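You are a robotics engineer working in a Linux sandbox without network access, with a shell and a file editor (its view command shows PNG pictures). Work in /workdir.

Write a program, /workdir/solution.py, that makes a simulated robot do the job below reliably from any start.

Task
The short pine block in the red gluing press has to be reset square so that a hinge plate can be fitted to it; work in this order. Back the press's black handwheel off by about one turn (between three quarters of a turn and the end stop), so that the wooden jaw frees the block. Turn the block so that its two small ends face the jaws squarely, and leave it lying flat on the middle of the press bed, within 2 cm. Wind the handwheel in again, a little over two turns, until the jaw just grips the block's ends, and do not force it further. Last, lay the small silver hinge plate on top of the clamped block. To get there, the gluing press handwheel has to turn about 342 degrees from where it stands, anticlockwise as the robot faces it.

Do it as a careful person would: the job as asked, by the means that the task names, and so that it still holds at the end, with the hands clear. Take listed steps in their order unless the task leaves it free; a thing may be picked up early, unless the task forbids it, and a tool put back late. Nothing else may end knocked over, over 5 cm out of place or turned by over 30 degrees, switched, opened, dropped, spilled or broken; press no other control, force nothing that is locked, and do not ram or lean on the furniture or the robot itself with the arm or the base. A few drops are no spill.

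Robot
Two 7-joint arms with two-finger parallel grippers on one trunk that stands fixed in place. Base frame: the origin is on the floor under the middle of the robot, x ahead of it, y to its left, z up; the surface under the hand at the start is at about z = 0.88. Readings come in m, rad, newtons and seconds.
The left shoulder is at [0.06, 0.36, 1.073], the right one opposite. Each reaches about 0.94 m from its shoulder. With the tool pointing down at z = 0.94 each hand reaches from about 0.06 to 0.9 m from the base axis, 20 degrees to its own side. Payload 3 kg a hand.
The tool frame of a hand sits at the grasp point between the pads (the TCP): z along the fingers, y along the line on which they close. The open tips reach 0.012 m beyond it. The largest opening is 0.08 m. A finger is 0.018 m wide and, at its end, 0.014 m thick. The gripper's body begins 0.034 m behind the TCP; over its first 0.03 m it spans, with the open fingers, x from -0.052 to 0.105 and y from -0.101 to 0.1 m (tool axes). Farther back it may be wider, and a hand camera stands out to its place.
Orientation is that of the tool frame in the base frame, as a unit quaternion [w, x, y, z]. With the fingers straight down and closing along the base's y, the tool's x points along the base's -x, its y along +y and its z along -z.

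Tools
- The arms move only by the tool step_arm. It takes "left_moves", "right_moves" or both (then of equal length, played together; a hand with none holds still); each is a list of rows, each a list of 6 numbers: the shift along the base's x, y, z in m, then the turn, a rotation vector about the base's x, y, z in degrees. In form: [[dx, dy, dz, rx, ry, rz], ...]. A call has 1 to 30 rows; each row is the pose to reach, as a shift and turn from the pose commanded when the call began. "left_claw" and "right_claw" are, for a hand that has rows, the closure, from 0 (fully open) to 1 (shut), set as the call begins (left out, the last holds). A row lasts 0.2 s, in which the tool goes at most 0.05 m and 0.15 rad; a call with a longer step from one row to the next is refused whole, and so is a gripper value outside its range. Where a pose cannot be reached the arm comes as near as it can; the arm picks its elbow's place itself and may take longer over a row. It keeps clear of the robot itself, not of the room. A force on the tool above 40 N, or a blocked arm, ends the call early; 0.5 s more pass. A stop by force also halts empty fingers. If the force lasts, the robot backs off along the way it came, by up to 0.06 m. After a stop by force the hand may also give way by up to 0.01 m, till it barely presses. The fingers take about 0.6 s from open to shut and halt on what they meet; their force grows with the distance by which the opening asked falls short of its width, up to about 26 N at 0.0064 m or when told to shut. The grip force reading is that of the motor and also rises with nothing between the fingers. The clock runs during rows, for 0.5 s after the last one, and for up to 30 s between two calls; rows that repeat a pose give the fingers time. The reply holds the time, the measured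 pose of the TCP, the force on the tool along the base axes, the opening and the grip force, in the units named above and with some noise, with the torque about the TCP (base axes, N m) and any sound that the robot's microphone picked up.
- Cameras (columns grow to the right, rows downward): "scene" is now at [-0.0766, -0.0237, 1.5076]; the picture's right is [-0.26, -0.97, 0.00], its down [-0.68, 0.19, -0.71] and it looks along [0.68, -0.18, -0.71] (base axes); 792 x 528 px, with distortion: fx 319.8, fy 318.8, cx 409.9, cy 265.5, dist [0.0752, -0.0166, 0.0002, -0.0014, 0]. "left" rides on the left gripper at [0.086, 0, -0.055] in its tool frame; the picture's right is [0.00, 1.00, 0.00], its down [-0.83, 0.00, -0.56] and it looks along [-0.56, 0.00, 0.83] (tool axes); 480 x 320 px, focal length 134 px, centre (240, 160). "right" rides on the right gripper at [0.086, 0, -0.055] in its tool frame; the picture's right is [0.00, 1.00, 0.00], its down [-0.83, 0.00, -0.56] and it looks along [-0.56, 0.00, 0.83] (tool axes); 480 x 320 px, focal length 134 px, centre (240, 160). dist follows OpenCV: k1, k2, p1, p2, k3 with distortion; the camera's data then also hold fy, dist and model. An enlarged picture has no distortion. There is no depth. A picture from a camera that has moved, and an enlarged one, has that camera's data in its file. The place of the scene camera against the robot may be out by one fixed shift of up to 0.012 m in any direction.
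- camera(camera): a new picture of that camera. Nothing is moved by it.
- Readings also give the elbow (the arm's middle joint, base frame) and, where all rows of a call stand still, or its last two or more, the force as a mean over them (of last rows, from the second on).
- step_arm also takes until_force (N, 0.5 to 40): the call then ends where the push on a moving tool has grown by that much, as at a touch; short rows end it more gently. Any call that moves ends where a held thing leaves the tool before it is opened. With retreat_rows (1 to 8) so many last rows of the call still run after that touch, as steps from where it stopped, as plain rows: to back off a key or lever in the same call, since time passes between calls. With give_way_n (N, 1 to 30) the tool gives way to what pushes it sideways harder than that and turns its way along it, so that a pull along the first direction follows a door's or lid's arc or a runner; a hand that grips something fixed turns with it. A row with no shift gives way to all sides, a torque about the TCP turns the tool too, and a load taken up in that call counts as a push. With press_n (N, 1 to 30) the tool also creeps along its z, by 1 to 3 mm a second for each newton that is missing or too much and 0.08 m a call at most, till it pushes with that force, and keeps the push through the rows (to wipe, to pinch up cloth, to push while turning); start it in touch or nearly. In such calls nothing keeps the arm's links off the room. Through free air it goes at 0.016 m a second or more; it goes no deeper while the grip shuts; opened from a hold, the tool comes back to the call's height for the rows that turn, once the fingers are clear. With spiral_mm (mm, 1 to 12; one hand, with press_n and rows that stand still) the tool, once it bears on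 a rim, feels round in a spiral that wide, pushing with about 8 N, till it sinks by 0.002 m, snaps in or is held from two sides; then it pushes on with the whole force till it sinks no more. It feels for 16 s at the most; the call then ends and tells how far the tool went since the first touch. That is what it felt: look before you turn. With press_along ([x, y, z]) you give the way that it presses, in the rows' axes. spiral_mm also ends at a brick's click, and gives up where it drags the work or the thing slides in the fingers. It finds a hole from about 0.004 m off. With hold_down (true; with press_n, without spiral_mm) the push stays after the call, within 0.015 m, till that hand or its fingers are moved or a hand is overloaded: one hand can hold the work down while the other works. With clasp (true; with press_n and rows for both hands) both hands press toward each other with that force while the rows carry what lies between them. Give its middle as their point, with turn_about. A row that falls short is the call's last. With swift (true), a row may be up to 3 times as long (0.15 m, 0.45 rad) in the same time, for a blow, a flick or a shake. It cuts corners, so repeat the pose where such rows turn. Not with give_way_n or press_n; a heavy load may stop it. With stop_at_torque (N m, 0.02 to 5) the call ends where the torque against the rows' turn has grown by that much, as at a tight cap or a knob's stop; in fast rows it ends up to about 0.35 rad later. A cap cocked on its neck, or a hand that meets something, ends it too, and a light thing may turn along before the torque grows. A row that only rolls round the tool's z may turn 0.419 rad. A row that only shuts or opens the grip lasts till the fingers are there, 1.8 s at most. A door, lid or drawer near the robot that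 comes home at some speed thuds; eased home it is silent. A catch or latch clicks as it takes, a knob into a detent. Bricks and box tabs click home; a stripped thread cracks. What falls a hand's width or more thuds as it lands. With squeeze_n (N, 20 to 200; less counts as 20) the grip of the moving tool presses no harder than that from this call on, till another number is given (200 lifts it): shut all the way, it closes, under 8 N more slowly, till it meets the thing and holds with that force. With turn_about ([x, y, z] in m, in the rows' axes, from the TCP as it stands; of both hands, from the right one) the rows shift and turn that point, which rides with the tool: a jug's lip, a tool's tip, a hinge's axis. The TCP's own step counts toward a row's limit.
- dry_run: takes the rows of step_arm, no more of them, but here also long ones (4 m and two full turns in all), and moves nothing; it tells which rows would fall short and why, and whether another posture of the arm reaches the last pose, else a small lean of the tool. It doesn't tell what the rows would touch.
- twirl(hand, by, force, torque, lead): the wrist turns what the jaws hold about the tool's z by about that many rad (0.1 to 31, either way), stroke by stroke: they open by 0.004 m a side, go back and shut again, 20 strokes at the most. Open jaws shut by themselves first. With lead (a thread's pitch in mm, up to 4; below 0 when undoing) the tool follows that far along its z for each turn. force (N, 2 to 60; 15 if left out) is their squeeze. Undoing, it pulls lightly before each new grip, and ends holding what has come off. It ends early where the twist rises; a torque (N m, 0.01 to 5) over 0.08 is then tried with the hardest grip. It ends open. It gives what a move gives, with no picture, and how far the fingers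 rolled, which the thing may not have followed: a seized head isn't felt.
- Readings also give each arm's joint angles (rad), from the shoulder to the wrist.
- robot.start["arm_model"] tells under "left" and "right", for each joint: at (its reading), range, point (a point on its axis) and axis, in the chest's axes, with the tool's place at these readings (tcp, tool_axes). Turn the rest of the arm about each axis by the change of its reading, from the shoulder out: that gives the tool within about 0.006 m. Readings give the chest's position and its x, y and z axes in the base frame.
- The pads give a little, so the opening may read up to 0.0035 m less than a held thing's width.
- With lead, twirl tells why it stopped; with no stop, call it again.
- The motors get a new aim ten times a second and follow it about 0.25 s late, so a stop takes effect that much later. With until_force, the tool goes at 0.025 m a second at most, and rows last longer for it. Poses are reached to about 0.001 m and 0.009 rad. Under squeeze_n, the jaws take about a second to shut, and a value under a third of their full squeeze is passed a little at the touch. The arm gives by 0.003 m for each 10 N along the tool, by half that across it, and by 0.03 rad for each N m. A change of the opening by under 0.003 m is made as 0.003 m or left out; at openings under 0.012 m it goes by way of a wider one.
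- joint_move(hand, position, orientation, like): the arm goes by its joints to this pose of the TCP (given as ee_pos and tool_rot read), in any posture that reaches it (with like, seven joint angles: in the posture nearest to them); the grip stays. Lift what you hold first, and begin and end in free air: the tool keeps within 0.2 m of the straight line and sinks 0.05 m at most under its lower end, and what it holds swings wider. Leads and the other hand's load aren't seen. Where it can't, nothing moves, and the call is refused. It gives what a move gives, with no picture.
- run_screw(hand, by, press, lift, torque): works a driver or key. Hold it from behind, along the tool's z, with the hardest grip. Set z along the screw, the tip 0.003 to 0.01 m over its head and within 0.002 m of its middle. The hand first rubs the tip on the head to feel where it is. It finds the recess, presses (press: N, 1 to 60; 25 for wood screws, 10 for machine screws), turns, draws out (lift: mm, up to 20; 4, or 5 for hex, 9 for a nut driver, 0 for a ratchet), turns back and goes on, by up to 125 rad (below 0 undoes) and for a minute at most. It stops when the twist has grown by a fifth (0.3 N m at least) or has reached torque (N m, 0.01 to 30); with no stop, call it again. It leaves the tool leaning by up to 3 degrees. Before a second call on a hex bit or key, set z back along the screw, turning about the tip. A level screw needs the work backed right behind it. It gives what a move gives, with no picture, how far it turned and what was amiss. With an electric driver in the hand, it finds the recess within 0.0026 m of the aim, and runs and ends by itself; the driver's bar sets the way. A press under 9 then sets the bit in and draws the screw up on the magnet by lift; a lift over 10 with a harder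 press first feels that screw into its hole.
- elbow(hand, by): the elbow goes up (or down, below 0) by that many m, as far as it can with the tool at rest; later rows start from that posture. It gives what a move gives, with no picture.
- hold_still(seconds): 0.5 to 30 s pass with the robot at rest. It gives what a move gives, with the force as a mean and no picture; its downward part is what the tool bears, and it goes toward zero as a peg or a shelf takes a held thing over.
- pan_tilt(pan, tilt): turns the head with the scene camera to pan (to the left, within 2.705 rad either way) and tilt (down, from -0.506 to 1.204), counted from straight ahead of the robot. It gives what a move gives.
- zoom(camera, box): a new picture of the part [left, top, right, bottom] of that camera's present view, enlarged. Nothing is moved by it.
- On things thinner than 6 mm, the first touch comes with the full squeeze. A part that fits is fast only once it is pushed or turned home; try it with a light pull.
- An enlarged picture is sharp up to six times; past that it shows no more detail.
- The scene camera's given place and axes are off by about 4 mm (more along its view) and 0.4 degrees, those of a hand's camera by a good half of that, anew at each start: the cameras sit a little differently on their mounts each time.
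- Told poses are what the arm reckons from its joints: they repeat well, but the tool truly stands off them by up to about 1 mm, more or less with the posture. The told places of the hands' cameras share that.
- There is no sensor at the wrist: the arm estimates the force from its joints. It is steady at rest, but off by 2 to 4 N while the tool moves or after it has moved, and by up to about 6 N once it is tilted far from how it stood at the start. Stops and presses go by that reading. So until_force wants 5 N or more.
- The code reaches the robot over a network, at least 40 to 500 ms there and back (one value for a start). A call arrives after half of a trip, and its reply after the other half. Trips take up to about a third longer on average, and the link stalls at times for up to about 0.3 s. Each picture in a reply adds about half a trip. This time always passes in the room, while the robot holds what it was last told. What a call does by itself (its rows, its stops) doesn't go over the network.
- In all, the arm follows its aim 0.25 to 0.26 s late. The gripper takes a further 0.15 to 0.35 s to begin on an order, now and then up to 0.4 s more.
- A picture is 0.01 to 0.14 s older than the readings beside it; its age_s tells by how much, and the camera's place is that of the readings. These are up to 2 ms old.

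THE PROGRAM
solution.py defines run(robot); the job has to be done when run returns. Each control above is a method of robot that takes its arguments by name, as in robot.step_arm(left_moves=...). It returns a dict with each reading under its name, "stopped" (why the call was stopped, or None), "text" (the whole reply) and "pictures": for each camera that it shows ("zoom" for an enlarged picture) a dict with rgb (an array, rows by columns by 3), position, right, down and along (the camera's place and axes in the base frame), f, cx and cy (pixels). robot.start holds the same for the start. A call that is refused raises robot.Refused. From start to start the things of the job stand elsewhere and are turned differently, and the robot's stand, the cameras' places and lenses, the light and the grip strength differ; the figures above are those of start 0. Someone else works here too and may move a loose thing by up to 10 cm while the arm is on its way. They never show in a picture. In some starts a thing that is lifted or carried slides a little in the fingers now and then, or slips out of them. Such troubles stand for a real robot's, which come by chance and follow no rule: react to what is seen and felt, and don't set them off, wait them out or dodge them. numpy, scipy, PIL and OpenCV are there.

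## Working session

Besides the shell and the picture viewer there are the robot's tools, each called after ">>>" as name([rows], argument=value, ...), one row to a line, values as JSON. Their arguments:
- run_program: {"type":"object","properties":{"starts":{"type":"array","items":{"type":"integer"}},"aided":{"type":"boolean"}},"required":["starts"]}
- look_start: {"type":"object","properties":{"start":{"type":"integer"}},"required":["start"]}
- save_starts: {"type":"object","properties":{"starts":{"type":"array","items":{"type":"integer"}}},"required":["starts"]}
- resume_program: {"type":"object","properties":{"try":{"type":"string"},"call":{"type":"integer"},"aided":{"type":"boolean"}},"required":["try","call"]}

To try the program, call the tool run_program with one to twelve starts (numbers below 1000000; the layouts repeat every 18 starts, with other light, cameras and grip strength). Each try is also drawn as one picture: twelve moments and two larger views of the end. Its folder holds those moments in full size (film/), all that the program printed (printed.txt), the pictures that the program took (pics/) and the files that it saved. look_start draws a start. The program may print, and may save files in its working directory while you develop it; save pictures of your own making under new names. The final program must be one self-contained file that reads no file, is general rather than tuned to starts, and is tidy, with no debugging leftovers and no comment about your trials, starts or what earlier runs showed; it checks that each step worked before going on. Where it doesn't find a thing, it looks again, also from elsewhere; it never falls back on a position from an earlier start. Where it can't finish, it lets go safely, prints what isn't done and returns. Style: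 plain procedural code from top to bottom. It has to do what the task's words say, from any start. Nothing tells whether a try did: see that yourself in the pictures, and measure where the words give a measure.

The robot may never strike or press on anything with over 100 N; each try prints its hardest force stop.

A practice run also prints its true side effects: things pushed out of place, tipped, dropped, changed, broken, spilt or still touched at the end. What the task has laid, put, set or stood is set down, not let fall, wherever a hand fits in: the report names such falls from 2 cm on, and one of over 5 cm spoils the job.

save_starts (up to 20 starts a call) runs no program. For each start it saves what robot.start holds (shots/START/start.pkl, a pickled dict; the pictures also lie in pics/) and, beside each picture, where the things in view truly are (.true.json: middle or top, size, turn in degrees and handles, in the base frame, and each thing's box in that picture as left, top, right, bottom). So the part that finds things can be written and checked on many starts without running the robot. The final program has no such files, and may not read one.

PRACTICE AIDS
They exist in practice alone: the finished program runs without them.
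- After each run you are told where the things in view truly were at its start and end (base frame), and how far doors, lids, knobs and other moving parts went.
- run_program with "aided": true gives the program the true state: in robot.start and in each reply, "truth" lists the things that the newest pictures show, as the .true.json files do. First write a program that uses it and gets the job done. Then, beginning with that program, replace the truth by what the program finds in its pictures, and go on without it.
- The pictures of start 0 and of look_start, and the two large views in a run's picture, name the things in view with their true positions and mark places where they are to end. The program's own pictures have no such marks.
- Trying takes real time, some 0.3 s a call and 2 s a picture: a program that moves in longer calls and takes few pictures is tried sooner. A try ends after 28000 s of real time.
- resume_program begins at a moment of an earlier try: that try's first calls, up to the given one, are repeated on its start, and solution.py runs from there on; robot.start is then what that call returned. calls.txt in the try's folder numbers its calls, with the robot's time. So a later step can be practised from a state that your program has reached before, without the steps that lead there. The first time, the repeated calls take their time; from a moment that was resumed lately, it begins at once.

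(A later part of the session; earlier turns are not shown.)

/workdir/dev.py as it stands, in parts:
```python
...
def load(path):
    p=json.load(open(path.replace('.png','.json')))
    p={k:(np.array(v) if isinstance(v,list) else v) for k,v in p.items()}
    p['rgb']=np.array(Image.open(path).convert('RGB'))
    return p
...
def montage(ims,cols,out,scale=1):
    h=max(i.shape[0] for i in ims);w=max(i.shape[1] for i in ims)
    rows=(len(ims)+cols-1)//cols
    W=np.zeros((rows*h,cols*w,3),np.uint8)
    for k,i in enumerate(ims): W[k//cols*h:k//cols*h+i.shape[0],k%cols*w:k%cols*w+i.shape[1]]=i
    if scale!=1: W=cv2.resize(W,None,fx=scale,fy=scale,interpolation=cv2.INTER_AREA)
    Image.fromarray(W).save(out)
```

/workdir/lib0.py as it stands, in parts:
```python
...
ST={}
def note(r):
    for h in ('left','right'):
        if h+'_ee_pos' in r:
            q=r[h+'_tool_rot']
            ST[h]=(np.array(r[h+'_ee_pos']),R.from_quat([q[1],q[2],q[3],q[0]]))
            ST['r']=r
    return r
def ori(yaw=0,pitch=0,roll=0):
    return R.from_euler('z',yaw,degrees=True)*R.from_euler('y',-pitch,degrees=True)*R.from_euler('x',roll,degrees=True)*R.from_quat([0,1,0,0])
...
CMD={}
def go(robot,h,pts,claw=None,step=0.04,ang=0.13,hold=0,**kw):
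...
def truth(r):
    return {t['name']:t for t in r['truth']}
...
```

```bash
cd /workdir && ls && cat vis.py && cat plan.py
```

```text
cal.py
dev.py
kin.py
lib0.py
pics
plan.py
runs
shots
solution.py
start0
v
vis.py
import itertools
import cv2
import numpy as np
from scipy.optimize import least_squares
from scipy.spatial.transform import Rotation


def project(pic, points):
    """Pixel (column, row) and depth of points of the base frame."""
    d = np.asarray(points, float) - pic["position"]
    depth = np.maximum(d @ pic["along"], 1e-3)
    x, y = d @ pic["right"] / depth, d @ pic["down"] / depth
    if "dist" in pic:
        k1, k2, p1, p2, _ = pic["dist"]
        r2 = np.minimum(x * x + y * y, 3.0)
        gain = 1 + k1 * r2 + k2 * r2 * r2
        x, y = (x * gain + 2 * p1 * x * y + p2 * (r2 + 2 * x * x),
                y * gain + 2 * p2 * x * y + p1 * (r2 + 2 * y * y))
    pixels = np.stack([pic["cx"] + pic["f"] * x, pic["cy"] + pic.get("fy", pic["f"]) * y], -1)
    return pixels - 0.5, depth


def sample(image, pixels):
    pixels = pixels.astype(np.float32)
    return cv2.remap(image, pixels[..., 0], pixels[..., 1], cv2.INTER_LINEAR, borderMode=cv2.BORDER_REPLICATE)


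def in_view(pic, points, rim=2):
    pixels, depth = project(pic, points)
    rows, cols = pic["rgb"].shape[:2]
    seen = (depth > 0.02) & (pixels > rim).all(-1) & (pixels < [cols - rim, rows - rim]).all(-1)
    if pic.get("hand"):
        seen &= pixels[..., 1] < pic["cy"] + 0.25 * pic["f"]
    return seen


def log_image(pic, blur=1.0):
    return np.log(cv2.GaussianBlur(pic["rgb"].astype(np.float32), (0, 0), blur) + 12)


def spin(yaw):
    c, s = np.cos(yaw), np.sin(yaw)
    return np.array([[c, -s, 0], [s, c, 0], [0, 0, 1]])


def placed(pose, parts):
    """Boxes (x0, x1, y0, y1, z0, z1) of a thing at pose (x, y, z, yaw) as rows of middle, size and yaw."""
    parts = np.array(parts, float).reshape(-1, 3, 2)
    middle = parts.mean(2) @ spin(pose[3]).T + pose[:3]
    return np.c_[middle, parts[..., 1] - parts[..., 0], np.full(len(parts), pose[3])]


def hidden(eye, points, boxes):
    blocked = np.zeros(len(points), bool)
    for box in boxes:
        start = (eye - box[:3]) @ spin(box[6])
        way = (points - eye) @ spin(box[6]) + 1e-12
        half = box[3:6] / 2 - 0.0004
        a, b = (-half - start) / way, (half - start) / way
        enter, leave = np.minimum(a, b).max(1), np.maximum(a, b).min(1)
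        blocked |= (enter < leave) & (enter < 1) & (leave > 0)
    return blocked


def edge_marks(boxes, spacing):
    """Marks along the edges of boxes: the box's number, the place in it (-0.5 to 0.5) and the edge's axis."""
    marks = []
    for number, box in enumerate(boxes):
        for axis in range(3):
            count = int(box[3 + axis] / spacing)
            for a, b, i in itertools.product((-0.5, 0.5), (-0.5, 0.5), range(1, count)):
                marks.append([number, *np.roll([i / count - 0.5, a, b], axis), *np.eye(3)[axis]])
    return np.array(marks)


def edge_points(boxes, marks):
    box = boxes[marks[:, 0].astype(int)]
    c, s = np.cos(box[:, 6]), np.sin(box[:, 6])
    turned = [np.c_[c * v[:, 0] - s * v[:, 1], s * v[:, 0] + c * v[:, 1], v[:, 2]]
              for v in (marks[:, 1:4] * box[:, 3:6], marks[:, 4:7])]
    return box[:, :3] + turned[0], turned[1]


def find_edges(pic, image, points, ways, reach):
    """For each model point, the strongest nearby edge in the picture: its pixel, normal, strength, m per pixel."""
    pixels, depth = project(pic, points)
    tangent = project(pic, points + 0.001 * ways)[0] - pixels
    normal = tangent[:, ::-1] * [-1, 1] / (np.linalg.norm(tangent, axis=1, keepdims=True) + 1e-9)
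    scale = depth / pic["f"]
    span = np.maximum(reach / scale, 1.5)
    steps = np.linspace(-1, 1, 33)
    line = pixels[:, None] + (span[:, None] * steps)[..., None] * normal[:, None]
    slope = np.linalg.norm(sample(image, line + normal[:, None]) - sample(image, line - normal[:, None]), axis=2)
    peak = np.zeros_like(slope)
    peak[:, 1:-1] = slope[:, 1:-1] * (slope[:, 1:-1] >= np.maximum(slope[:, :-2], slope[:, 2:]))
    best = (peak * np.exp(-steps ** 2)).argmax(1)
    index = np.arange(len(points))
    return line[index, best], normal, peak[index, best], scale
from vis import *
FIXTURES = [(-0.143, 0.128, -0.085, 0.085, 0, 0.02), (-0.143, -0.112, -0.04, 0.04, 0, 0.08), (0.0575, 0.098, -0.07, 0.07, 0, 0.085),
  (-0.052,-0.032,-0.065,0.065,0,0.063),(-0.033,0.058,-0.022,0.022,0,0.052),
  (-0.28,-0.05,-0.007,0.007,0.063,0.077),(-0.36,-0.275,-0.058,0.058,0.012,0.128),
  (-0.102,-0.084,-0.08,0.08,0,0.026),(0.104,0.122,-0.08,0.08,0,0.026),
  (0.172,0.35,-0.05,0.33,0.05,0.3),(0.185,0.35,-0.1,0.5,0.29,0.7),(0.143,0.18,0.018,0.045,0.117,0.143),(0.147,0.2,0.225,0.288,0.044,0.066),
  (0.155,0.3,0.227,0.253,0,0.008),(0.18,0.3,0.225,0.255,0,0.06),(0.155,0.3,0.0,0.06,0,0.008),(0.18,0.3,0.0,0.06,0,0.06),
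  (-0.163,0.103,0.302,0.64,0,0.01),(-0.134,0.07,0.33,0.61,0,0.087),(-0.1,-0.085,0.332,0.346,0,0.104),
  (-0.02,0.19,-0.135,-0.09,0,0.015),(-0.022,0.0,-0.7,-0.11,0,0.018),(0.16,0.2,-0.11,-0.07,0,0.2),(0.03,0.18,-0.46,-0.3,0,0.12)]
def box_points(parts, spacing=0.009):
    pts=[]
    for p in parts:
        ax=[np.linspace(p[2*i],p[2*i+1],2+int((p[2*i+1]-p[2*i])/spacing)) for i in range(3)]
        g=np.stack(np.meshgrid(*ax,indexing='ij'),-1)
        m=np.ones(g.shape[:3],bool);m[1:-1,1:-1,1:-1]=False
        pts.append(g[m])
    return np.concatenate(pts)
BODY=box_points([(-0.027,0.027,-0.103,0.103,-0.11,-0.034),(-0.052,-0.03,-0.018,0.018,-0.085,-0.043),(0.03,0.105,-0.016,0.016,-0.095,-0.05),(-0.05,0.05,-0.05,0.05,-0.28,-0.11),(-0.03,0.03,-0.1,-0.05,-0.15,-0.11)],0.016)
def hand_points(gap):
    f=box_points([(-0.009,0.009,gap/2,gap/2+0.014,-0.012,0.012),(-0.012,0.012,gap/2+0.008,gap/2+0.027,-0.034,-0.018)])
    return np.r_[f,f*[1,-1,1],BODY]
def downward(yaw,tilt=0.0):
    return Rotation.from_euler('ZY',[yaw,np.pi-tilt])
def clearance(points,boxes):
    best=1.0
    for b in boxes:
        d=np.maximum(abs((points-b[:3])@spin(b[6]))-b[3:6]/2,0)
        best=min(best,np.sqrt((d*d).sum(1).min()))
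    return best
if __name__=='__main__':
    import json
    rng=np.random.default_rng(0)
    L=[]
    for s in range(18):
        T={}
        for c in ['scene','left','right']:
            for t in json.load(open(f'shots/{s}/pics/000_{c}.true.json'))['things']: T.setdefault(t['name'],t)
        bed=np.array(T['gluing press bed']['top'])-[0,0,.02]
        cork=T.get('cork sanding block',{'centre':{1:[.455,.12,.896],9:[.45,.15,.896]}.get(s)})
        L.append((np.array(T['hinge plate']['centre'])-bed,np.radians(T['hinge plate']['yaw']),np.array(cork['centre'])-bed))
    PL=box_points([(-.021,.021,-.008,.008,0,.01),(-.009,.009,-.025,.025,0,.004)])
    def plans(p,yaw,obs):
        out=[]
        for name,turn,gap,h in (('ends',np.pi/2,0.054,0.0015),('sides',0,0.028,0.0045)):
            H=hand_points(gap)
            for flip in (0,np.pi):
                for tilt in np.radians([0,10,-10,20,-20,30,-30]):
                    y=yaw+turn+flip;o=downward(y,tilt);A=o.as_matrix()
                    tcp=np.array([p[0],p[1],h+0.012*np.cos(tilt)+0.009*abs(np.sin(tilt))])
                    pts=H@A.T+tcp
                    c=min(clearance(pts,obs),pts[-len(BODY):,2].min())
                    if c>0.002: c=min([c]+[clearance(pts-d*A[:,2],obs) for d in (0.04,0.08)])
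                    out.append((round(c*1000,1),name,int(round((np.degrees(y)+180)%360-180)),int(round(np.degrees(tilt)))))
        return out
    for s,(p,yaw,c) in enumerate(L):
        obs=np.r_[placed(np.zeros(4),FIXTURES),placed(np.r_[c[:2],0,np.radians(8)],[(-.056,.056,-.033,.033,0,.032)])]
        P=plans(p,yaw,obs);ok=sorted([q for q in P if q[0]>=4],key=lambda q:(abs(q[3]),-q[0]))
        print(s,p[:2].round(3),ok[:4] if ok else ('NONE',max(P)))
    from collections import Counter
    C=Counter()
    for k in range(300):
        p,yaw,c=L[k%18];a=rng.uniform(0,7);p=p+rng.uniform(.03,.1)*np.array([np.cos(a),np.sin(a),0]);yaw=yaw+rng.normal()*.3
        obs=np.r_[placed(np.zeros(4),FIXTURES),placed(np.r_[c[:2],0,np.radians(8)],[(-.056,.056,-.033,.033,0,.032)])]
        if clearance(PL@spin(yaw).T+[p[0],p[1],0],obs)<0.008 or p[0]<-0.235: continue
        ok=[abs(q[3]) for q in plans(p,yaw,obs) if q[0]>=4]
        C[min(ok) if ok else 'none']+=1
    print(C)
```

```bash
cd /workdir && cat lib0.py && cat cal.py && cat dev.py && cat solution.py | tail -60 && ls runs runs/*
```

```text
import numpy as np, pickle
from scipy.spatial.transform import Rotation as R
np.set_printoptions(precision=4,suppress=True,linewidth=200)
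ST={}
def note(r):
    for h in ('left','right'):
        if h+'_ee_pos' in r:
            q=r[h+'_tool_rot']
            ST[h]=(np.array(r[h+'_ee_pos']),R.from_quat([q[1],q[2],q[3],q[0]]))
            ST['r']=r
    return r
def ori(yaw=0,pitch=0,roll=0):
    return R.from_euler('z',yaw,degrees=True)*R.from_euler('y',-pitch,degrees=True)*R.from_euler('x',roll,degrees=True)*R.from_quat([0,1,0,0])
def rows_to(p0,r0,pts,step=0.04,ang=0.13):
    rows=[];pp,rr=p0,r0
    for p,r in pts:
        p=np.array(p,float);dv=(r*rr.inv()).as_rotvec()
        n=max(1,int(np.ceil(np.linalg.norm(p-pp)/step)),int(np.ceil(np.linalg.norm(dv)/ang)))
        for i in range(1,n+1):
            rows.append((pp+(p-pp)*i/n,R.from_rotvec(dv*i/n)*rr))
        pp,rr=p,r
    return rows
CMD={}
def go(robot,h,pts,claw=None,step=0.04,ang=0.13,hold=0,**kw):
    if h not in CMD: CMD[h]=ST[h]
    rows=rows_to(*CMD[h],pts,step,ang); rows+=[rows[-1]]*hold
    while rows:
        part,rows=rows[:24],rows[24:]
        p0,r0=CMD[h]
        a={h+'_moves':[list(map(float,p-p0))+list(map(float,(r*r0.inv()).as_rotvec(degrees=True))) for p,r in part]}
        if claw is not None: a[h+'_claw']=claw
        r=note(robot.step_arm(**a,**kw))
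        CMD[h]=part[-1]
        extra=[k for k in r if k not in robot.start and 'allow' not in k and 'mean' not in k]
        if extra: print('EXTRA',{k:r[k] for k in extra})
        if any('short' in k for k in extra): CMD[h]=ST[h];break
        if r['stopped']:
            print('STOP',r['stopped']);CMD[h]=ST[h];break
    return r
def show(h,tag=''):
    r=ST['r'];p,q=ST[h]
    print(tag,r['time_s'],p,'err',(p-CMD[h][0])*1000,(q*CMD[h][1].inv()).as_rotvec(degrees=True),'F',r[h+'_ft_force'],r[h+'_ft_torque'],'gap',r[h+'_finger_gap'],r[h+'_grasp_force'],r[h+'_joint angles'])
def truth(r):
    return {t['name']:t for t in r['truth']}
def proj(p,P):
    d=np.asarray(P)-p['position']
    x,y,z=d@p['right'],d@p['down'],d@p['along']
    return p['cx']+p['f']*x/z,p['cy']+p['f']*y/z

def quat(r):
    x,y,z,w=r.as_quat();return [w,x,y,z]
def O(c): return R.from_euler('x',c,degrees=True)*R.from_matrix(np.stack([[0,0,1.],[0,-1,0],[1,0,0]],1))
def jm(robot,h,p,o,like):
    r=note(robot.joint_move(hand=h,position=list(map(float,p)),orientation=quat(o),like=like));CMD[h]=(np.array(p),o);return r
from dev import load, montage, glob
from vis import *
np.set_printoptions(precision=4,suppress=True,linewidth=200)
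fs=['runs/002_start0/pics/009_zoom.png']+['runs/003_start0/pics/%03d_zoom.png'%i for i in (16,19,23,26)]+sorted(glob.glob('runs/009_start0/pics/*zoom.png'))[-2:]
pics=[dict(load(f),hand=True) for f in fs]
def model(x):
    bx0,bx1,bw,nx0,nx1,nw,nh,wx0,wx1,ww,wh,fx0,fx1,fw,fh=x[3:18]
    B=placed(np.array([0,-0.1,0.88,0]),[(bx0,bx1,-bw,bw,0,0.02),(nx0,nx1,-nw,nw,0.02,nh),(wx0,wx1,-ww,ww,0.0205,wh),(fx0,fx1,-fw,fw,0.02,fh)])
    K=placed(np.array([0.5677,-0.055,0.9,np.radians(26)]),[(-.045,.045,-.022,.022,0,.032)])
    return np.r_[B,K]
x=np.r_[0,0,0,.415,.685,.085,.415,.445,.04,.078,.495,.515,.065,.065,.62,.655,.075,.083,0,0,0]
def shifted(p,x):
    q=dict(p);A=np.stack([p['right'],p['down'],p['along']],1);Q=Rotation.from_rotvec(A@x[18:21]).as_matrix()
    q['position']=p['position']+A@x[:3]
    for k in ('right','down','along'): q[k]=Q@p[k]
    return q
ims=[log_image(p) for p in pics]
x0=x.copy()
for reach in (.006,.005,.004,.003,.002,.0015,.0015):
    B=model(x);marks=edge_marks(B,0.004);P,W=edge_points(B,marks);obs=[]
    for p,im in zip(pics,ims):
        q=shifted(p,x);ok=in_view(q,P)&~hidden(q['position'],P,B)
        px,n,s,sc=find_edges(q,im,P[ok],W[ok],reach);obs.append((p,ok,px,n,np.clip(s/0.3,0,1),sc))
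    def res(x):
        P,_=edge_points(model(x),marks)
        return np.concatenate([((project(shifted(p,x),P[ok])[0]-px)*n).sum(1)*sc*w/0.0007 for p,ok,px,n,w,sc in obs]+[(x-x0)/0.01])
    r=least_squares(res,x,loss='cauchy',x_scale=0.001);x=r.x
print(x,np.median(abs(r.fun)))
out=[]
for p in pics:
    q=shifted(p,x);B=model(x);P,_=edge_points(B,edge_marks(B,0.004));ok=in_view(q,P)&~hidden(q['position'],P,B)
    im=cv2.resize(p['rgb'],None,fx=1.3,fy=1.3)
    for u,v in (project(q,P[ok])[0]+.5)*1.3-.5: cv2.circle(im,(int(round(u)),int(round(v))),1,(0,255,0),-1)
    out.append(im)
montage([out[i] for i in (0,1,2,3,5,6)],3,'v/z.png')
from dev import tri,on
P=[load(f) for f in sorted(glob.glob('runs/009_start0/pics/*zoom.png'))[3:]]
P[3:]=[shifted(p,x) for p in P[3:]]
def o(u,v):
    k=int(v//440)*3+int(u//660); return (P[k],(u%660+.5)*480/660,(v%440+.5)*480/660)
def T(n,*pts): print(n,tri([o(*p) for p in pts]))
def O(n,p,ax,val): print(n,on(*o(*p),ax,val))
T('relief',(187,320),(682,325),(1428,395));T('relief root',(203,333),(714,347),(1448,397))
T('valve',(417,246),(970,255),(1517,293));T('valve end',(467,252),(1024,259));T('foot',(405,208),(969,217),(1517,263));T('boxbase',(502,171),(1053,173));T('boxtop',(605,215),(1127,196),(1515,237))
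T('shelf',(471,383),(1039,405),(1580,384))
for p in [(300,266),(860,283)]: print('tank low ray',[on(*o(*p),0,xx) for xx in (.74,.78)])
for p in [(253,765),(300,830),(103,770),(160,720),(217,706)]: print('tank r', [on(*o(*p),1,yy) for yy in (-.1,)])
for p in [(510,460),(480,510),(265,620),(1018,500),(1000,600),(720,645)]: O('pipe',p,2,.888)
T('pipe up',(70,380),(203,785))
import numpy as np, json, cv2, pickle, glob
from PIL import Image
def load(path):
    p=json.load(open(path.replace('.png','.json')))
    p={k:(np.array(v) if isinstance(v,list) else v) for k,v in p.items()}
    p['rgb']=np.array(Image.open(path).convert('RGB'))
    return p
def ray(p,u,v):
    return p['along']+p['right']*(u-p['cx'])/p['f']+p['down']*(v-p['cy'])/p['f']
def on(p,u,v,ax,val):
    d=ray(p,u,v); t=(val-p['position'][ax])/d[ax]
    return p['position']+t*d
def proj(p,P):
    d=np.asarray(P,float)-p['position']
    z=d@p['along']
    return np.stack([p['cx']+p['f']*(d@p['right'])/z,p['cy']+p['f']*(d@p['down'])/z],-1)
def tri(obs):
    A=np.zeros((3,3));b=np.zeros(3)
    for p,u,v in obs:
        d=ray(p,u,v);d/=np.linalg.norm(d);M=np.eye(3)-np.outer(d,d);A+=M;b+=M@p['position']
    return np.linalg.solve(A,b)
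def montage(ims,cols,out,scale=1):
    h=max(i.shape[0] for i in ims);w=max(i.shape[1] for i in ims)
    rows=(len(ims)+cols-1)//cols
    W=np.zeros((rows*h,cols*w,3),np.uint8)
    for k,i in enumerate(ims): W[k//cols*h:k//cols*h+i.shape[0],k%cols*w:k%cols*w+i.shape[1]]=i
    if scale!=1: W=cv2.resize(W,None,fx=scale,fy=scale,interpolation=cv2.INTER_AREA)
    Image.fromarray(W).save(out)
    for p,r in pts:
        p=np.array(p,float);dv=(r*rr.inv()).as_rotvec()
        n=max(1,int(np.ceil(np.linalg.norm(p-pp)/step)),int(np.ceil(np.linalg.norm(dv)/ang)))
        for i in range(1,n+1):
            rows.append((pp+(p-pp)*i/n,R.from_rotvec(dv*i/n)*rr))
        pp,rr=p,r
    return rows
CMD={}
def go(robot,h,pts,claw=None,step=0.04,ang=0.13,hold=0,**kw):
    if h not in CMD: CMD[h]=ST[h]
    rows=rows_to(*CMD[h],pts,step,ang); rows+=[rows[-1]]*hold
    while rows:
        part,rows=rows[:24],rows[24:]
        p0,r0=CMD[h]
        a={h+'_moves':[list(map(float,p-p0))+list(map(float,(r*r0.inv()).as_rotvec(degrees=True))) for p,r in part]}
        if claw is not None: a[h+'_claw']=claw
        r=note(robot.step_arm(**a,**kw))
        CMD[h]=part[-1]
        extra=[k for k in r if k not in robot.start and 'allow' not in k and 'mean' not in k]
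        if extra: print('EXTRA',{k:r[k] for k in extra})
        if any('short' in k for k in extra): CMD[h]=ST[h];break
        if r['stopped']:
            print('STOP',r['stopped']);CMD[h]=ST[h];break
    return r
def show(h,tag=''):
    r=ST['r'];p,q=ST[h]
    print(tag,r['time_s'],p,'err',(p-CMD[h][0])*1000,(q*CMD[h][1].inv()).as_rotvec(degrees=True),'F',r[h+'_ft_force'],r[h+'_ft_torque'],'gap',r[h+'_finger_gap'],r[h+'_grasp_force'],r[h+'_joint angles'])
def truth(r):
    return {t['name']:t for t in r['truth']}
def proj(p,P):
    d=np.asarray(P)-p['position']
    x,y,z=d@p['right'],d@p['down'],d@p['along']
    return p['cx']+p['f']*x/z,p['cy']+p['f']*y/z

def quat(r):
    x,y,z,w=r.as_quat();return [w,x,y,z]
def O(c): return R.from_euler('x',c,degrees=True)*R.from_matrix(np.stack([[0,0,1.],[0,-1,0],[1,0,0]],1))
def jm(robot,h,p,o,like):
    r=note(robot.joint_move(hand=h,position=list(map(float,p)),orientation=quat(o),like=like));CMD[h]=(np.array(p),o);return r
def run(robot):
    note(robot.start)
    out={}
    robot.pan_tilt(pan=-0.05,tilt=0.75)
    go(robot,'left',[([0.45,0.4,1.2],ori(0,0))])
    base=ori(0,-40)
    for k,roll in enumerate((0,-90,-180)):
        o=base*R.from_euler('z',roll,degrees=True)
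        go(robot,'right',[([0.30,-0.03,1.12],o)],claw=0.5)
        p=robot.camera(camera='scene')['pictures']['scene']
        u,v=proj(p,ST['right'][0]-0.05*o.as_matrix()[:,2])
        z=robot.zoom(camera='scene',box=[int(u-105),int(v-70),int(u+105),int(v+70)])['pictures']['zoom']
        out[k]=(z,ST['right'])
    go(robot,'right',[([0.4,-0.3,1.2],ori(90,0)),([0.45,-0.45,1.2],ori(0,0))])
    go(robot,'left',[([0.58,0.05,1.08],ori(0,25))],claw=0);robot.camera(camera='left');robot.zoom(camera='left',box=[90,40,390,240])
    go(robot,'left',[([0.62,0.15,1.08],ori(0,15))]);robot.camera(camera='left');robot.zoom(camera='left',box=[90,40,390,240])
    go(robot,'left',[([0.58,0.3,1.12],ori(-50,15))]);robot.camera(camera='left');robot.zoom(camera='left',box=[150,40,450,240])
    go(robot,'left',[([0.45,0.4,1.2],ori(0,0))])
    go(robot,'right',[([0.66,-0.22,1.06],ori(70,15))],claw=0);robot.camera(camera='right');robot.zoom(camera='right',box=[90,40,390,240])
    go(robot,'right',[([0.56,-0.22,1.0],ori(90,15))]);robot.camera(camera='right');robot.zoom(camera='right',box=[90,40,390,240])
    pickle.dump(out,open('hand.pkl','wb'))
runs:
002_start0
003_start0
004_start0
005_start13
005_start15
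006_start13
006_start15
007_start0
008_start0
009_start0

runs/002_start0:
calls.txt
film
film.png
pics
printed.txt
solution.py

runs/003_start0:
calls.txt
film
film.png
pics
printed.txt
solution.py

runs/004_start0:
calls.txt
film
film.png
pics
printed.txt
solution.py

runs/005_start13:
calls.txt
film
film.png
pics
printed.txt
solution.py

runs/005_start15:
calls.txt
film
film.png
pics
printed.txt
solution.py

runs/006_start13:
calls.txt
film
film.png
pics
printed.txt
solution.py

runs/006_start15:
calls.txt
film
film.png
pics
printed.txt
solution.py

runs/007_start0:
calls.txt
film
film.png
pics
printed.txt
solution.py

runs/008_start0:
calls.txt
film
film.png
pics
printed.txt
solution.py

runs/009_start0:
calls.txt
film
film.png
hand.pkl
pics
printed.txt
solution.py
```

View /workdir/start0/pics/000_scene.png

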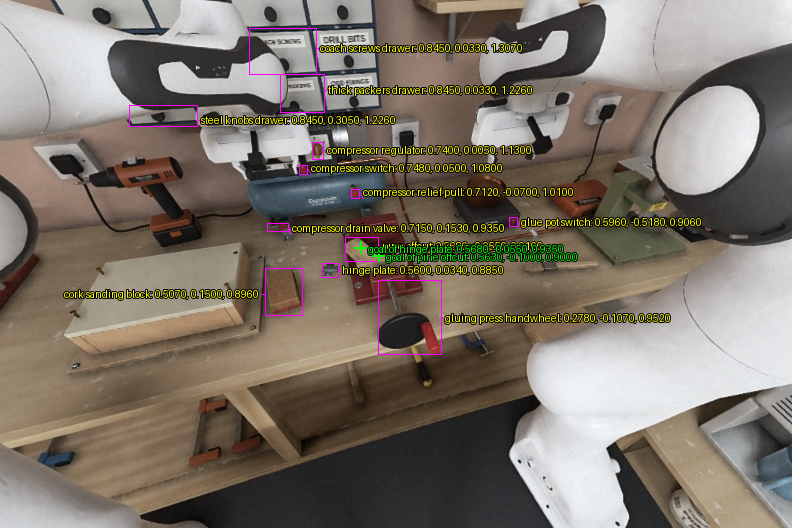

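```bash
cd /workdir && sed -n '/^def run/,$p' runs/007_start0/solution.py; sed -n '/^def run/,$p' runs/008_start0/solution.py; python -c "
from dev import *
fs=sorted(glob.glob('runs/009_start0/pics/*zoom.png'))[3:]+['runs/003_start0/pics/%03d_zoom.png'%i for i in (16,19,23,26)]
montage([load(f)['rgb'] for f in fs],3,'v/a.png')"
```

```text
def run(robot):
    note(robot.start)
    T=truth(robot.start)
    pv=np.array(T['gluing press handwheel']['pivot'])
    def H(a,x=-0.058): 
        a=np.radians(a); return pv+[x,-0.045*np.sin(a),0.045*np.cos(a)]
    def park(): jm(robot,'right',[0.42,-0.6,1.25],ori(0,0),[-1.7,-0.1,1.1,2.0,0,1.3,-0.5]);show('right')
    def st(tag,r,a):
        F=np.array(r['left_ft_force']);t=np.array([0,-np.cos(np.radians(a)),-np.sin(np.radians(a))])
        e=(ST['left'][0]-CMD['left'][0])*1000
        T=truth(r)
        print(tag,a,'Ft %.1f lag %.1f'%(F@t,e@t),'F',F,'Tx',r['left_ft_torque'][0],T.get('gluing press handwheel',{}).get('now'),r['time_s'])
    def arc(a0,a1,off,**kw):
        n=int(np.ceil(abs(a1-a0)/7.0))
        r=go(robot,'left',[(H(a),O(a-off)) for a in np.linspace(a0,a1,n+1)[1:]],hold=2,**kw);st('arc',r,a1);return r
    def reset(a,c0,c1):
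        go(robot,'left',[(H(a),O(c0))],claw=0.4,hold=2)
        go(robot,'left',[(H(a),O(c)) for c in np.linspace(c0,c1,4)[1:]],ang=0.4)
        go(robot,'left',[(H(a),O(c1))],claw=0.66,hold=2)
    park()
    robot.pan_tilt(pan=-0.15,tilt=0.85)
    go(robot,'left',[([0.35,0.15,1.2],ori(0,0))])
    jm(robot,'left',pv+[-0.1,0.06,0.16],O(0),[1.0,0.4,0.6,2.4,-1.6,1.7,-0.4])
    go(robot,'left',[(H(72,-0.1),O(-108))],claw=0.4);show('left')
    robot.camera(camera='left')
    go(robot,'left',[(H(72),O(-108))]);show('left')
    go(robot,'left',[(H(72),O(-108))],claw=0.66,hold=2)
    robot.camera(camera='left')
    arc(72,50,180);reset(50,-130,50)
    for a in (50,-10,-70): arc(a,a-60,0)
    reset(-130,-130,50)
    for a in (230,170,110): arc(a,a-60,180)
    robot.camera(camera='left')
    # block
    go(robot,'left',[(H(50),O(-130))],claw=0.4,hold=2)
    go(robot,'left',[(H(50,-0.1),O(-130)),(H(50,-0.1)+[0,0.15,0],O(-130))])
    b=np.array(T['pine offcut']['centre']);bed=np.array(T['gluing press bed']['top'])
    jm(robot,'right',[b[0]-0.02,b[1],1.08],ori(26,0),[0.1,0,0.3,2.1,0,1.05,0]);show('right')
    robot.camera(camera='right')
    go(robot,'right',[([b[0],b[1],1.0],ori(26,0))],claw=0.15)
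    go(robot,'right',[([b[0],b[1],0.926],ori(26,0))],until_force=8);show('right')
    go(robot,'right',[CMD['right']],claw=1,hold=3);show('right')
    robot.camera(camera='right')
    go(robot,'right',[([b[0]-0.003,b[1],0.930],ori(26,0)),([b[0],bed[1],0.930],ori(0,0)),([b[0]+0.003,bed[1],0.930],ori(0,0))],step=0.01);show('right')
    go(robot,'right',[([b[0]+0.003,bed[1],0.9255],ori(0,0))]);show('right')
    go(robot,'right',[CMD['right']],claw=0.15,hold=3)
    go(robot,'right',[([b[0]+0.003,bed[1],1.05],ori(0,0))]);show('right')
    r=robot.camera(camera='right');print(truth(r)['pine offcut'])
    park()
    go(robot,'left',[(H(50,-0.1),O(-130)),(H(50),O(-130))])
    go(robot,'left',[(H(50),O(-130))],claw=0.66,hold=2)
    for k in range(2):
        arc(50,170,180);arc(170,290,180);reset(290,110,-70)
        arc(-70,50 if k==0 else 20,0)
        if k==0: reset(50,50,-130)
    robot.camera(camera='scene')
    for a in range(20,120,5):
        r=arc(a,a+5,0)
        if np.linalg.norm(r['left_ft_force'])>25: break
    r=robot.camera(camera='scene');print(truth(r)['pine offcut'])
    go(robot,'left',[CMD['left']],claw=0.4,hold=2)
    r=robot.camera(camera='scene');st('free',note(robot.hold_still(seconds=1)),a)
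def run(robot):
    note(robot.start)
    pv=np.array([0.28,-0.1,0.95])
    def H(a,x=-0.058): 
        a=np.radians(a); return pv+[x,-0.045*np.sin(a),0.045*np.cos(a)]
    def st(tag,r,a):
        F=np.array(r['left_mean force']);t=np.array([0,-np.cos(np.radians(a)),-np.sin(np.radians(a))])
        e=(ST['left'][0]-CMD['left'][0])*1000
        T=truth(robot.zoom(camera='right',box=[210,50,270,190])) if tag=='z' else truth(r)
        print(a,'Ft %.1f lag %.1f'%(F@t,e@t),'F',F,'Tx',r['left_ft_torque'][0],T.get('gluing press handwheel',{}).get('now'),T.get('gluing press jaw',{}).get('now'),T.get('pine offcut',{}).get('centre'))
    def arc(a0,a1,off,tag='',**kw):
        n=int(np.ceil(abs(a1-a0)/7.0))
        r=go(robot,'left',[(H(a),O(a-off)) for a in np.linspace(a0,a1,n+1)[1:]],hold=2,**kw);st(tag,r,a1);return r
    def reset(a,c0,c1):
        go(robot,'left',[(H(a),O(c0))],claw=0.4,hold=2)
        CMD['left']=ST['left']
        go(robot,'left',[(H(a),O(c)) for c in np.linspace(c0,c1,4)[1:]],ang=0.4)
        st('',go(robot,'left',[(H(a),O(c1))],claw=0.66,hold=2),a)
    note(robot.hold_still(seconds=0.5))
    CMD['left']=ST['left']
    go(robot,'right',[([0.6,-0.1,1.08],ori(0,-10))]);show('right')
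    arc(20,50,0)
    reset(50,50,-130)
    arc(50,90,180)
    for a in range(90,220,6):
        r=arc(a,a+6,180,'z' if a%12==6 else '')
        if np.linalg.norm(r['left_mean force'])>30: break
    st('z',go(robot,'left',[CMD['left']],claw=0.4,hold=4),a+6)
    robot.camera(camera='scene')
```

View /workdir/v/a.png

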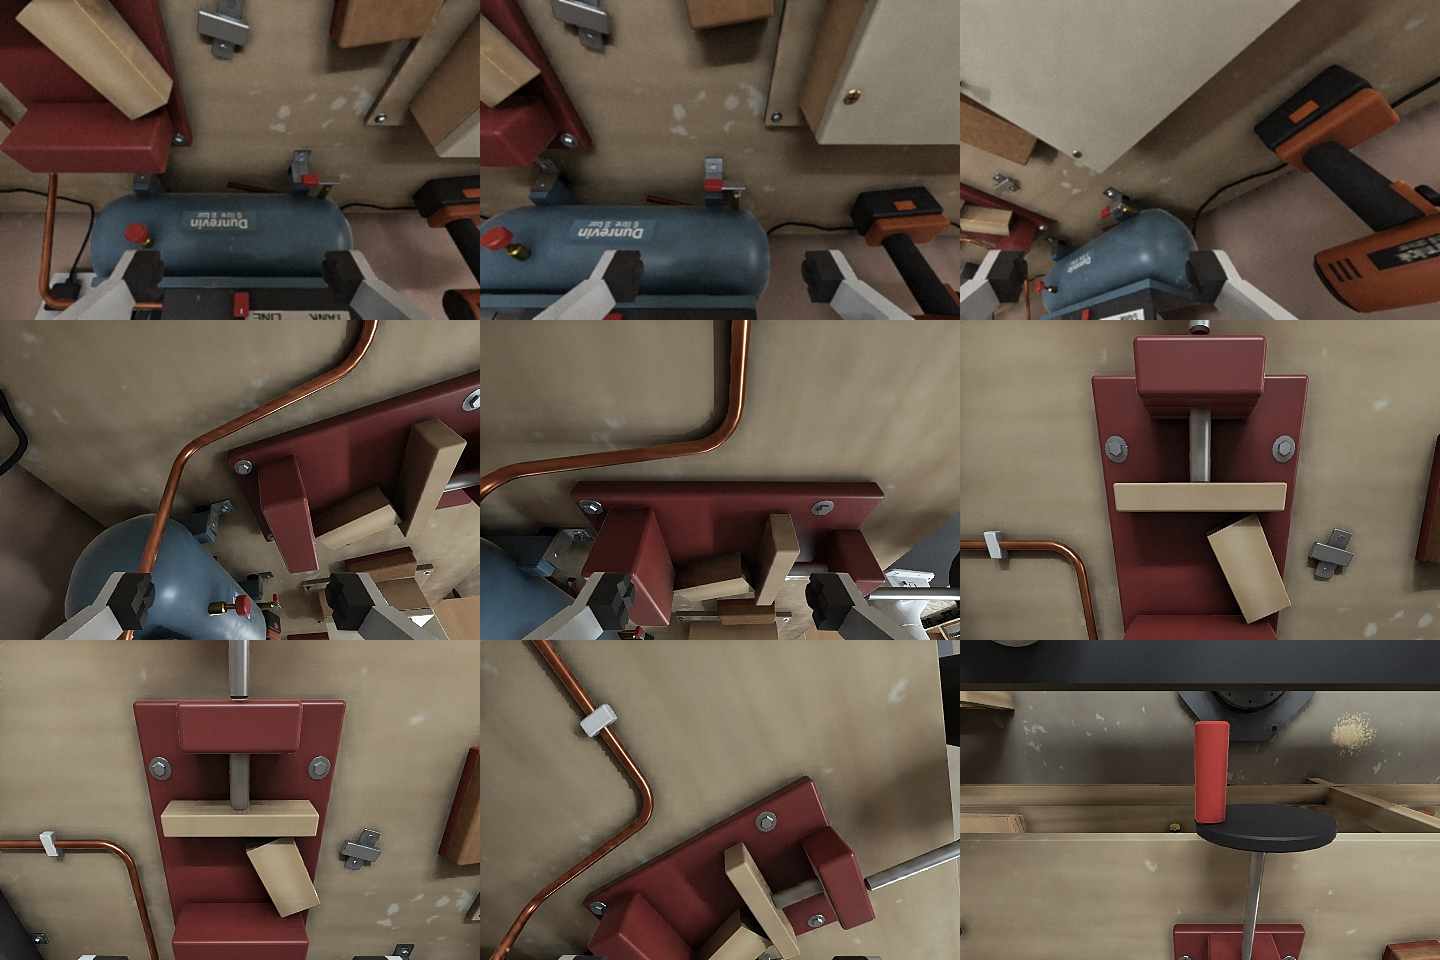

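```bash
cd /workdir && python -c "
import json
for t in json.load(open('shots/2/pics/000_scene.true.json'))['things']:
    if t['name'] in ('hinge plate','cork sanding block','gluing press bed','pine offcut'): print(t)
"
cp lib0.py solution.py; cat >> solution.py <<'E'
def down(yaw,tilt): return R.from_euler('ZY',[yaw,180-tilt],degrees=True)
def run(robot):
    note(robot.start)
    T=truth(robot.start); bed=np.array(T['gluing press bed']['top'])-[0,0,.02]
    home=bed+[-0.02,0.18,0]
    go(robot,'right',[([0.45,-0.45,1.2],ori(0,0))])
    go(robot,'left',[([home[0],home[1],1.05],ori(0,0))],claw=0.2)
    for k,(rel,tilt,h,gap) in enumerate([(0,0,.0015,.06),(35,0,.001,.06),(-35,0,.001,.06),(90,0,.001,.062),(90,0,.0045,.03),(20,0,.001,.062),(60,0,.001,.064),(0,15,.001,.06),(35,15,.001,.06),(90,15,.001,.062),(35,-25,.001,.06),(60,25,.001,.064)]):
        P=truth(robot.camera(camera='left'))['hinge plate'];c=np.array(P['centre'])
        yaw=(P['yaw']+rel-90+90+60)%180-90-60
        o=down(yaw,tilt);t=np.radians(tilt)
        tcp=np.array([c[0],c[1],0.88+h+.012*np.cos(t)+.009*abs(np.sin(t))])
        go(robot,'left',[(tcp+[0,0,.07],o)],claw=1-gap/.08)
        go(robot,'left',[(tcp+[0,0,.01],o)]);CMD['left']=ST['left']
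        r=go(robot,'left',[(tcp,o)],until_force=6);e=(ST['left'][0]-tcp)*1000
        r=go(robot,'left',[CMD['left']],claw=1,hold=3);g0=r['left_finger_gap']
        r=go(robot,'left',[(tcp+[0,0,.015],o)],hold=2)
        Q=truth(robot.zoom(camera='left',box=[180,160,300,240]))['hinge plate']
        print(k,rel,tilt,'yaw',round(yaw),'err',e,'gap',g0,r['left_finger_gap'],r['left_grasp_force'],'moved',(np.array(Q['centre'])-c)*1000,round(Q['yaw']-P['yaw'],1),{k:v for k,v in Q.items() if k not in('name','centre','box','yaw')})
        o2=down(-60-rel if abs(rel)<50 else -60,tilt)
        o2=o
        go(robot,'left',[([home[0],home[1],tcp[2]+.01],o2)],step=.02);CMD['left']=ST['left']
        go(robot,'left',[([home[0],home[1],tcp[2]],o2)],until_force=6)
        go(robot,'left',[CMD['left']],claw=1-gap/.08,hold=3)
        go(robot,'left',[([home[0],home[1],1.0],o2)]);CMD['left']=ST['left']
E
```

```text
{'name': 'pine offcut', 'centre': [0.618, -0.055, 0.916], 'size': [0.09, 0.044, 0.032], 'yaw': 26.0, 'tilt': 0, 'foot_top_z': [0.9, 0.932], 'box': [380, 146, 415, 174]}
{'name': 'gluing press bed', 'top': [0.613, -0.1, 0.9], 'size': [0.128, 0.112], 'yaw': -90.0}
{'name': 'hinge plate', 'centre': [0.601, 0.128, 0.885], 'size': [0.042, 0.05, 0.01], 'yaw': 16.0, 'tilt': 0, 'foot_top_z': [0.88, 0.89], 'box': [312, 179, 335, 193]}
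{'name': 'cork sanding block', 'centre': [0.44, 0.1, 0.896], 'size': [0.112, 0.066, 0.032], 'yaw': 8.0, 'tilt': 0, 'foot_top_z': [0.88, 0.912], 'box': [315, 207, 355, 261]}
```

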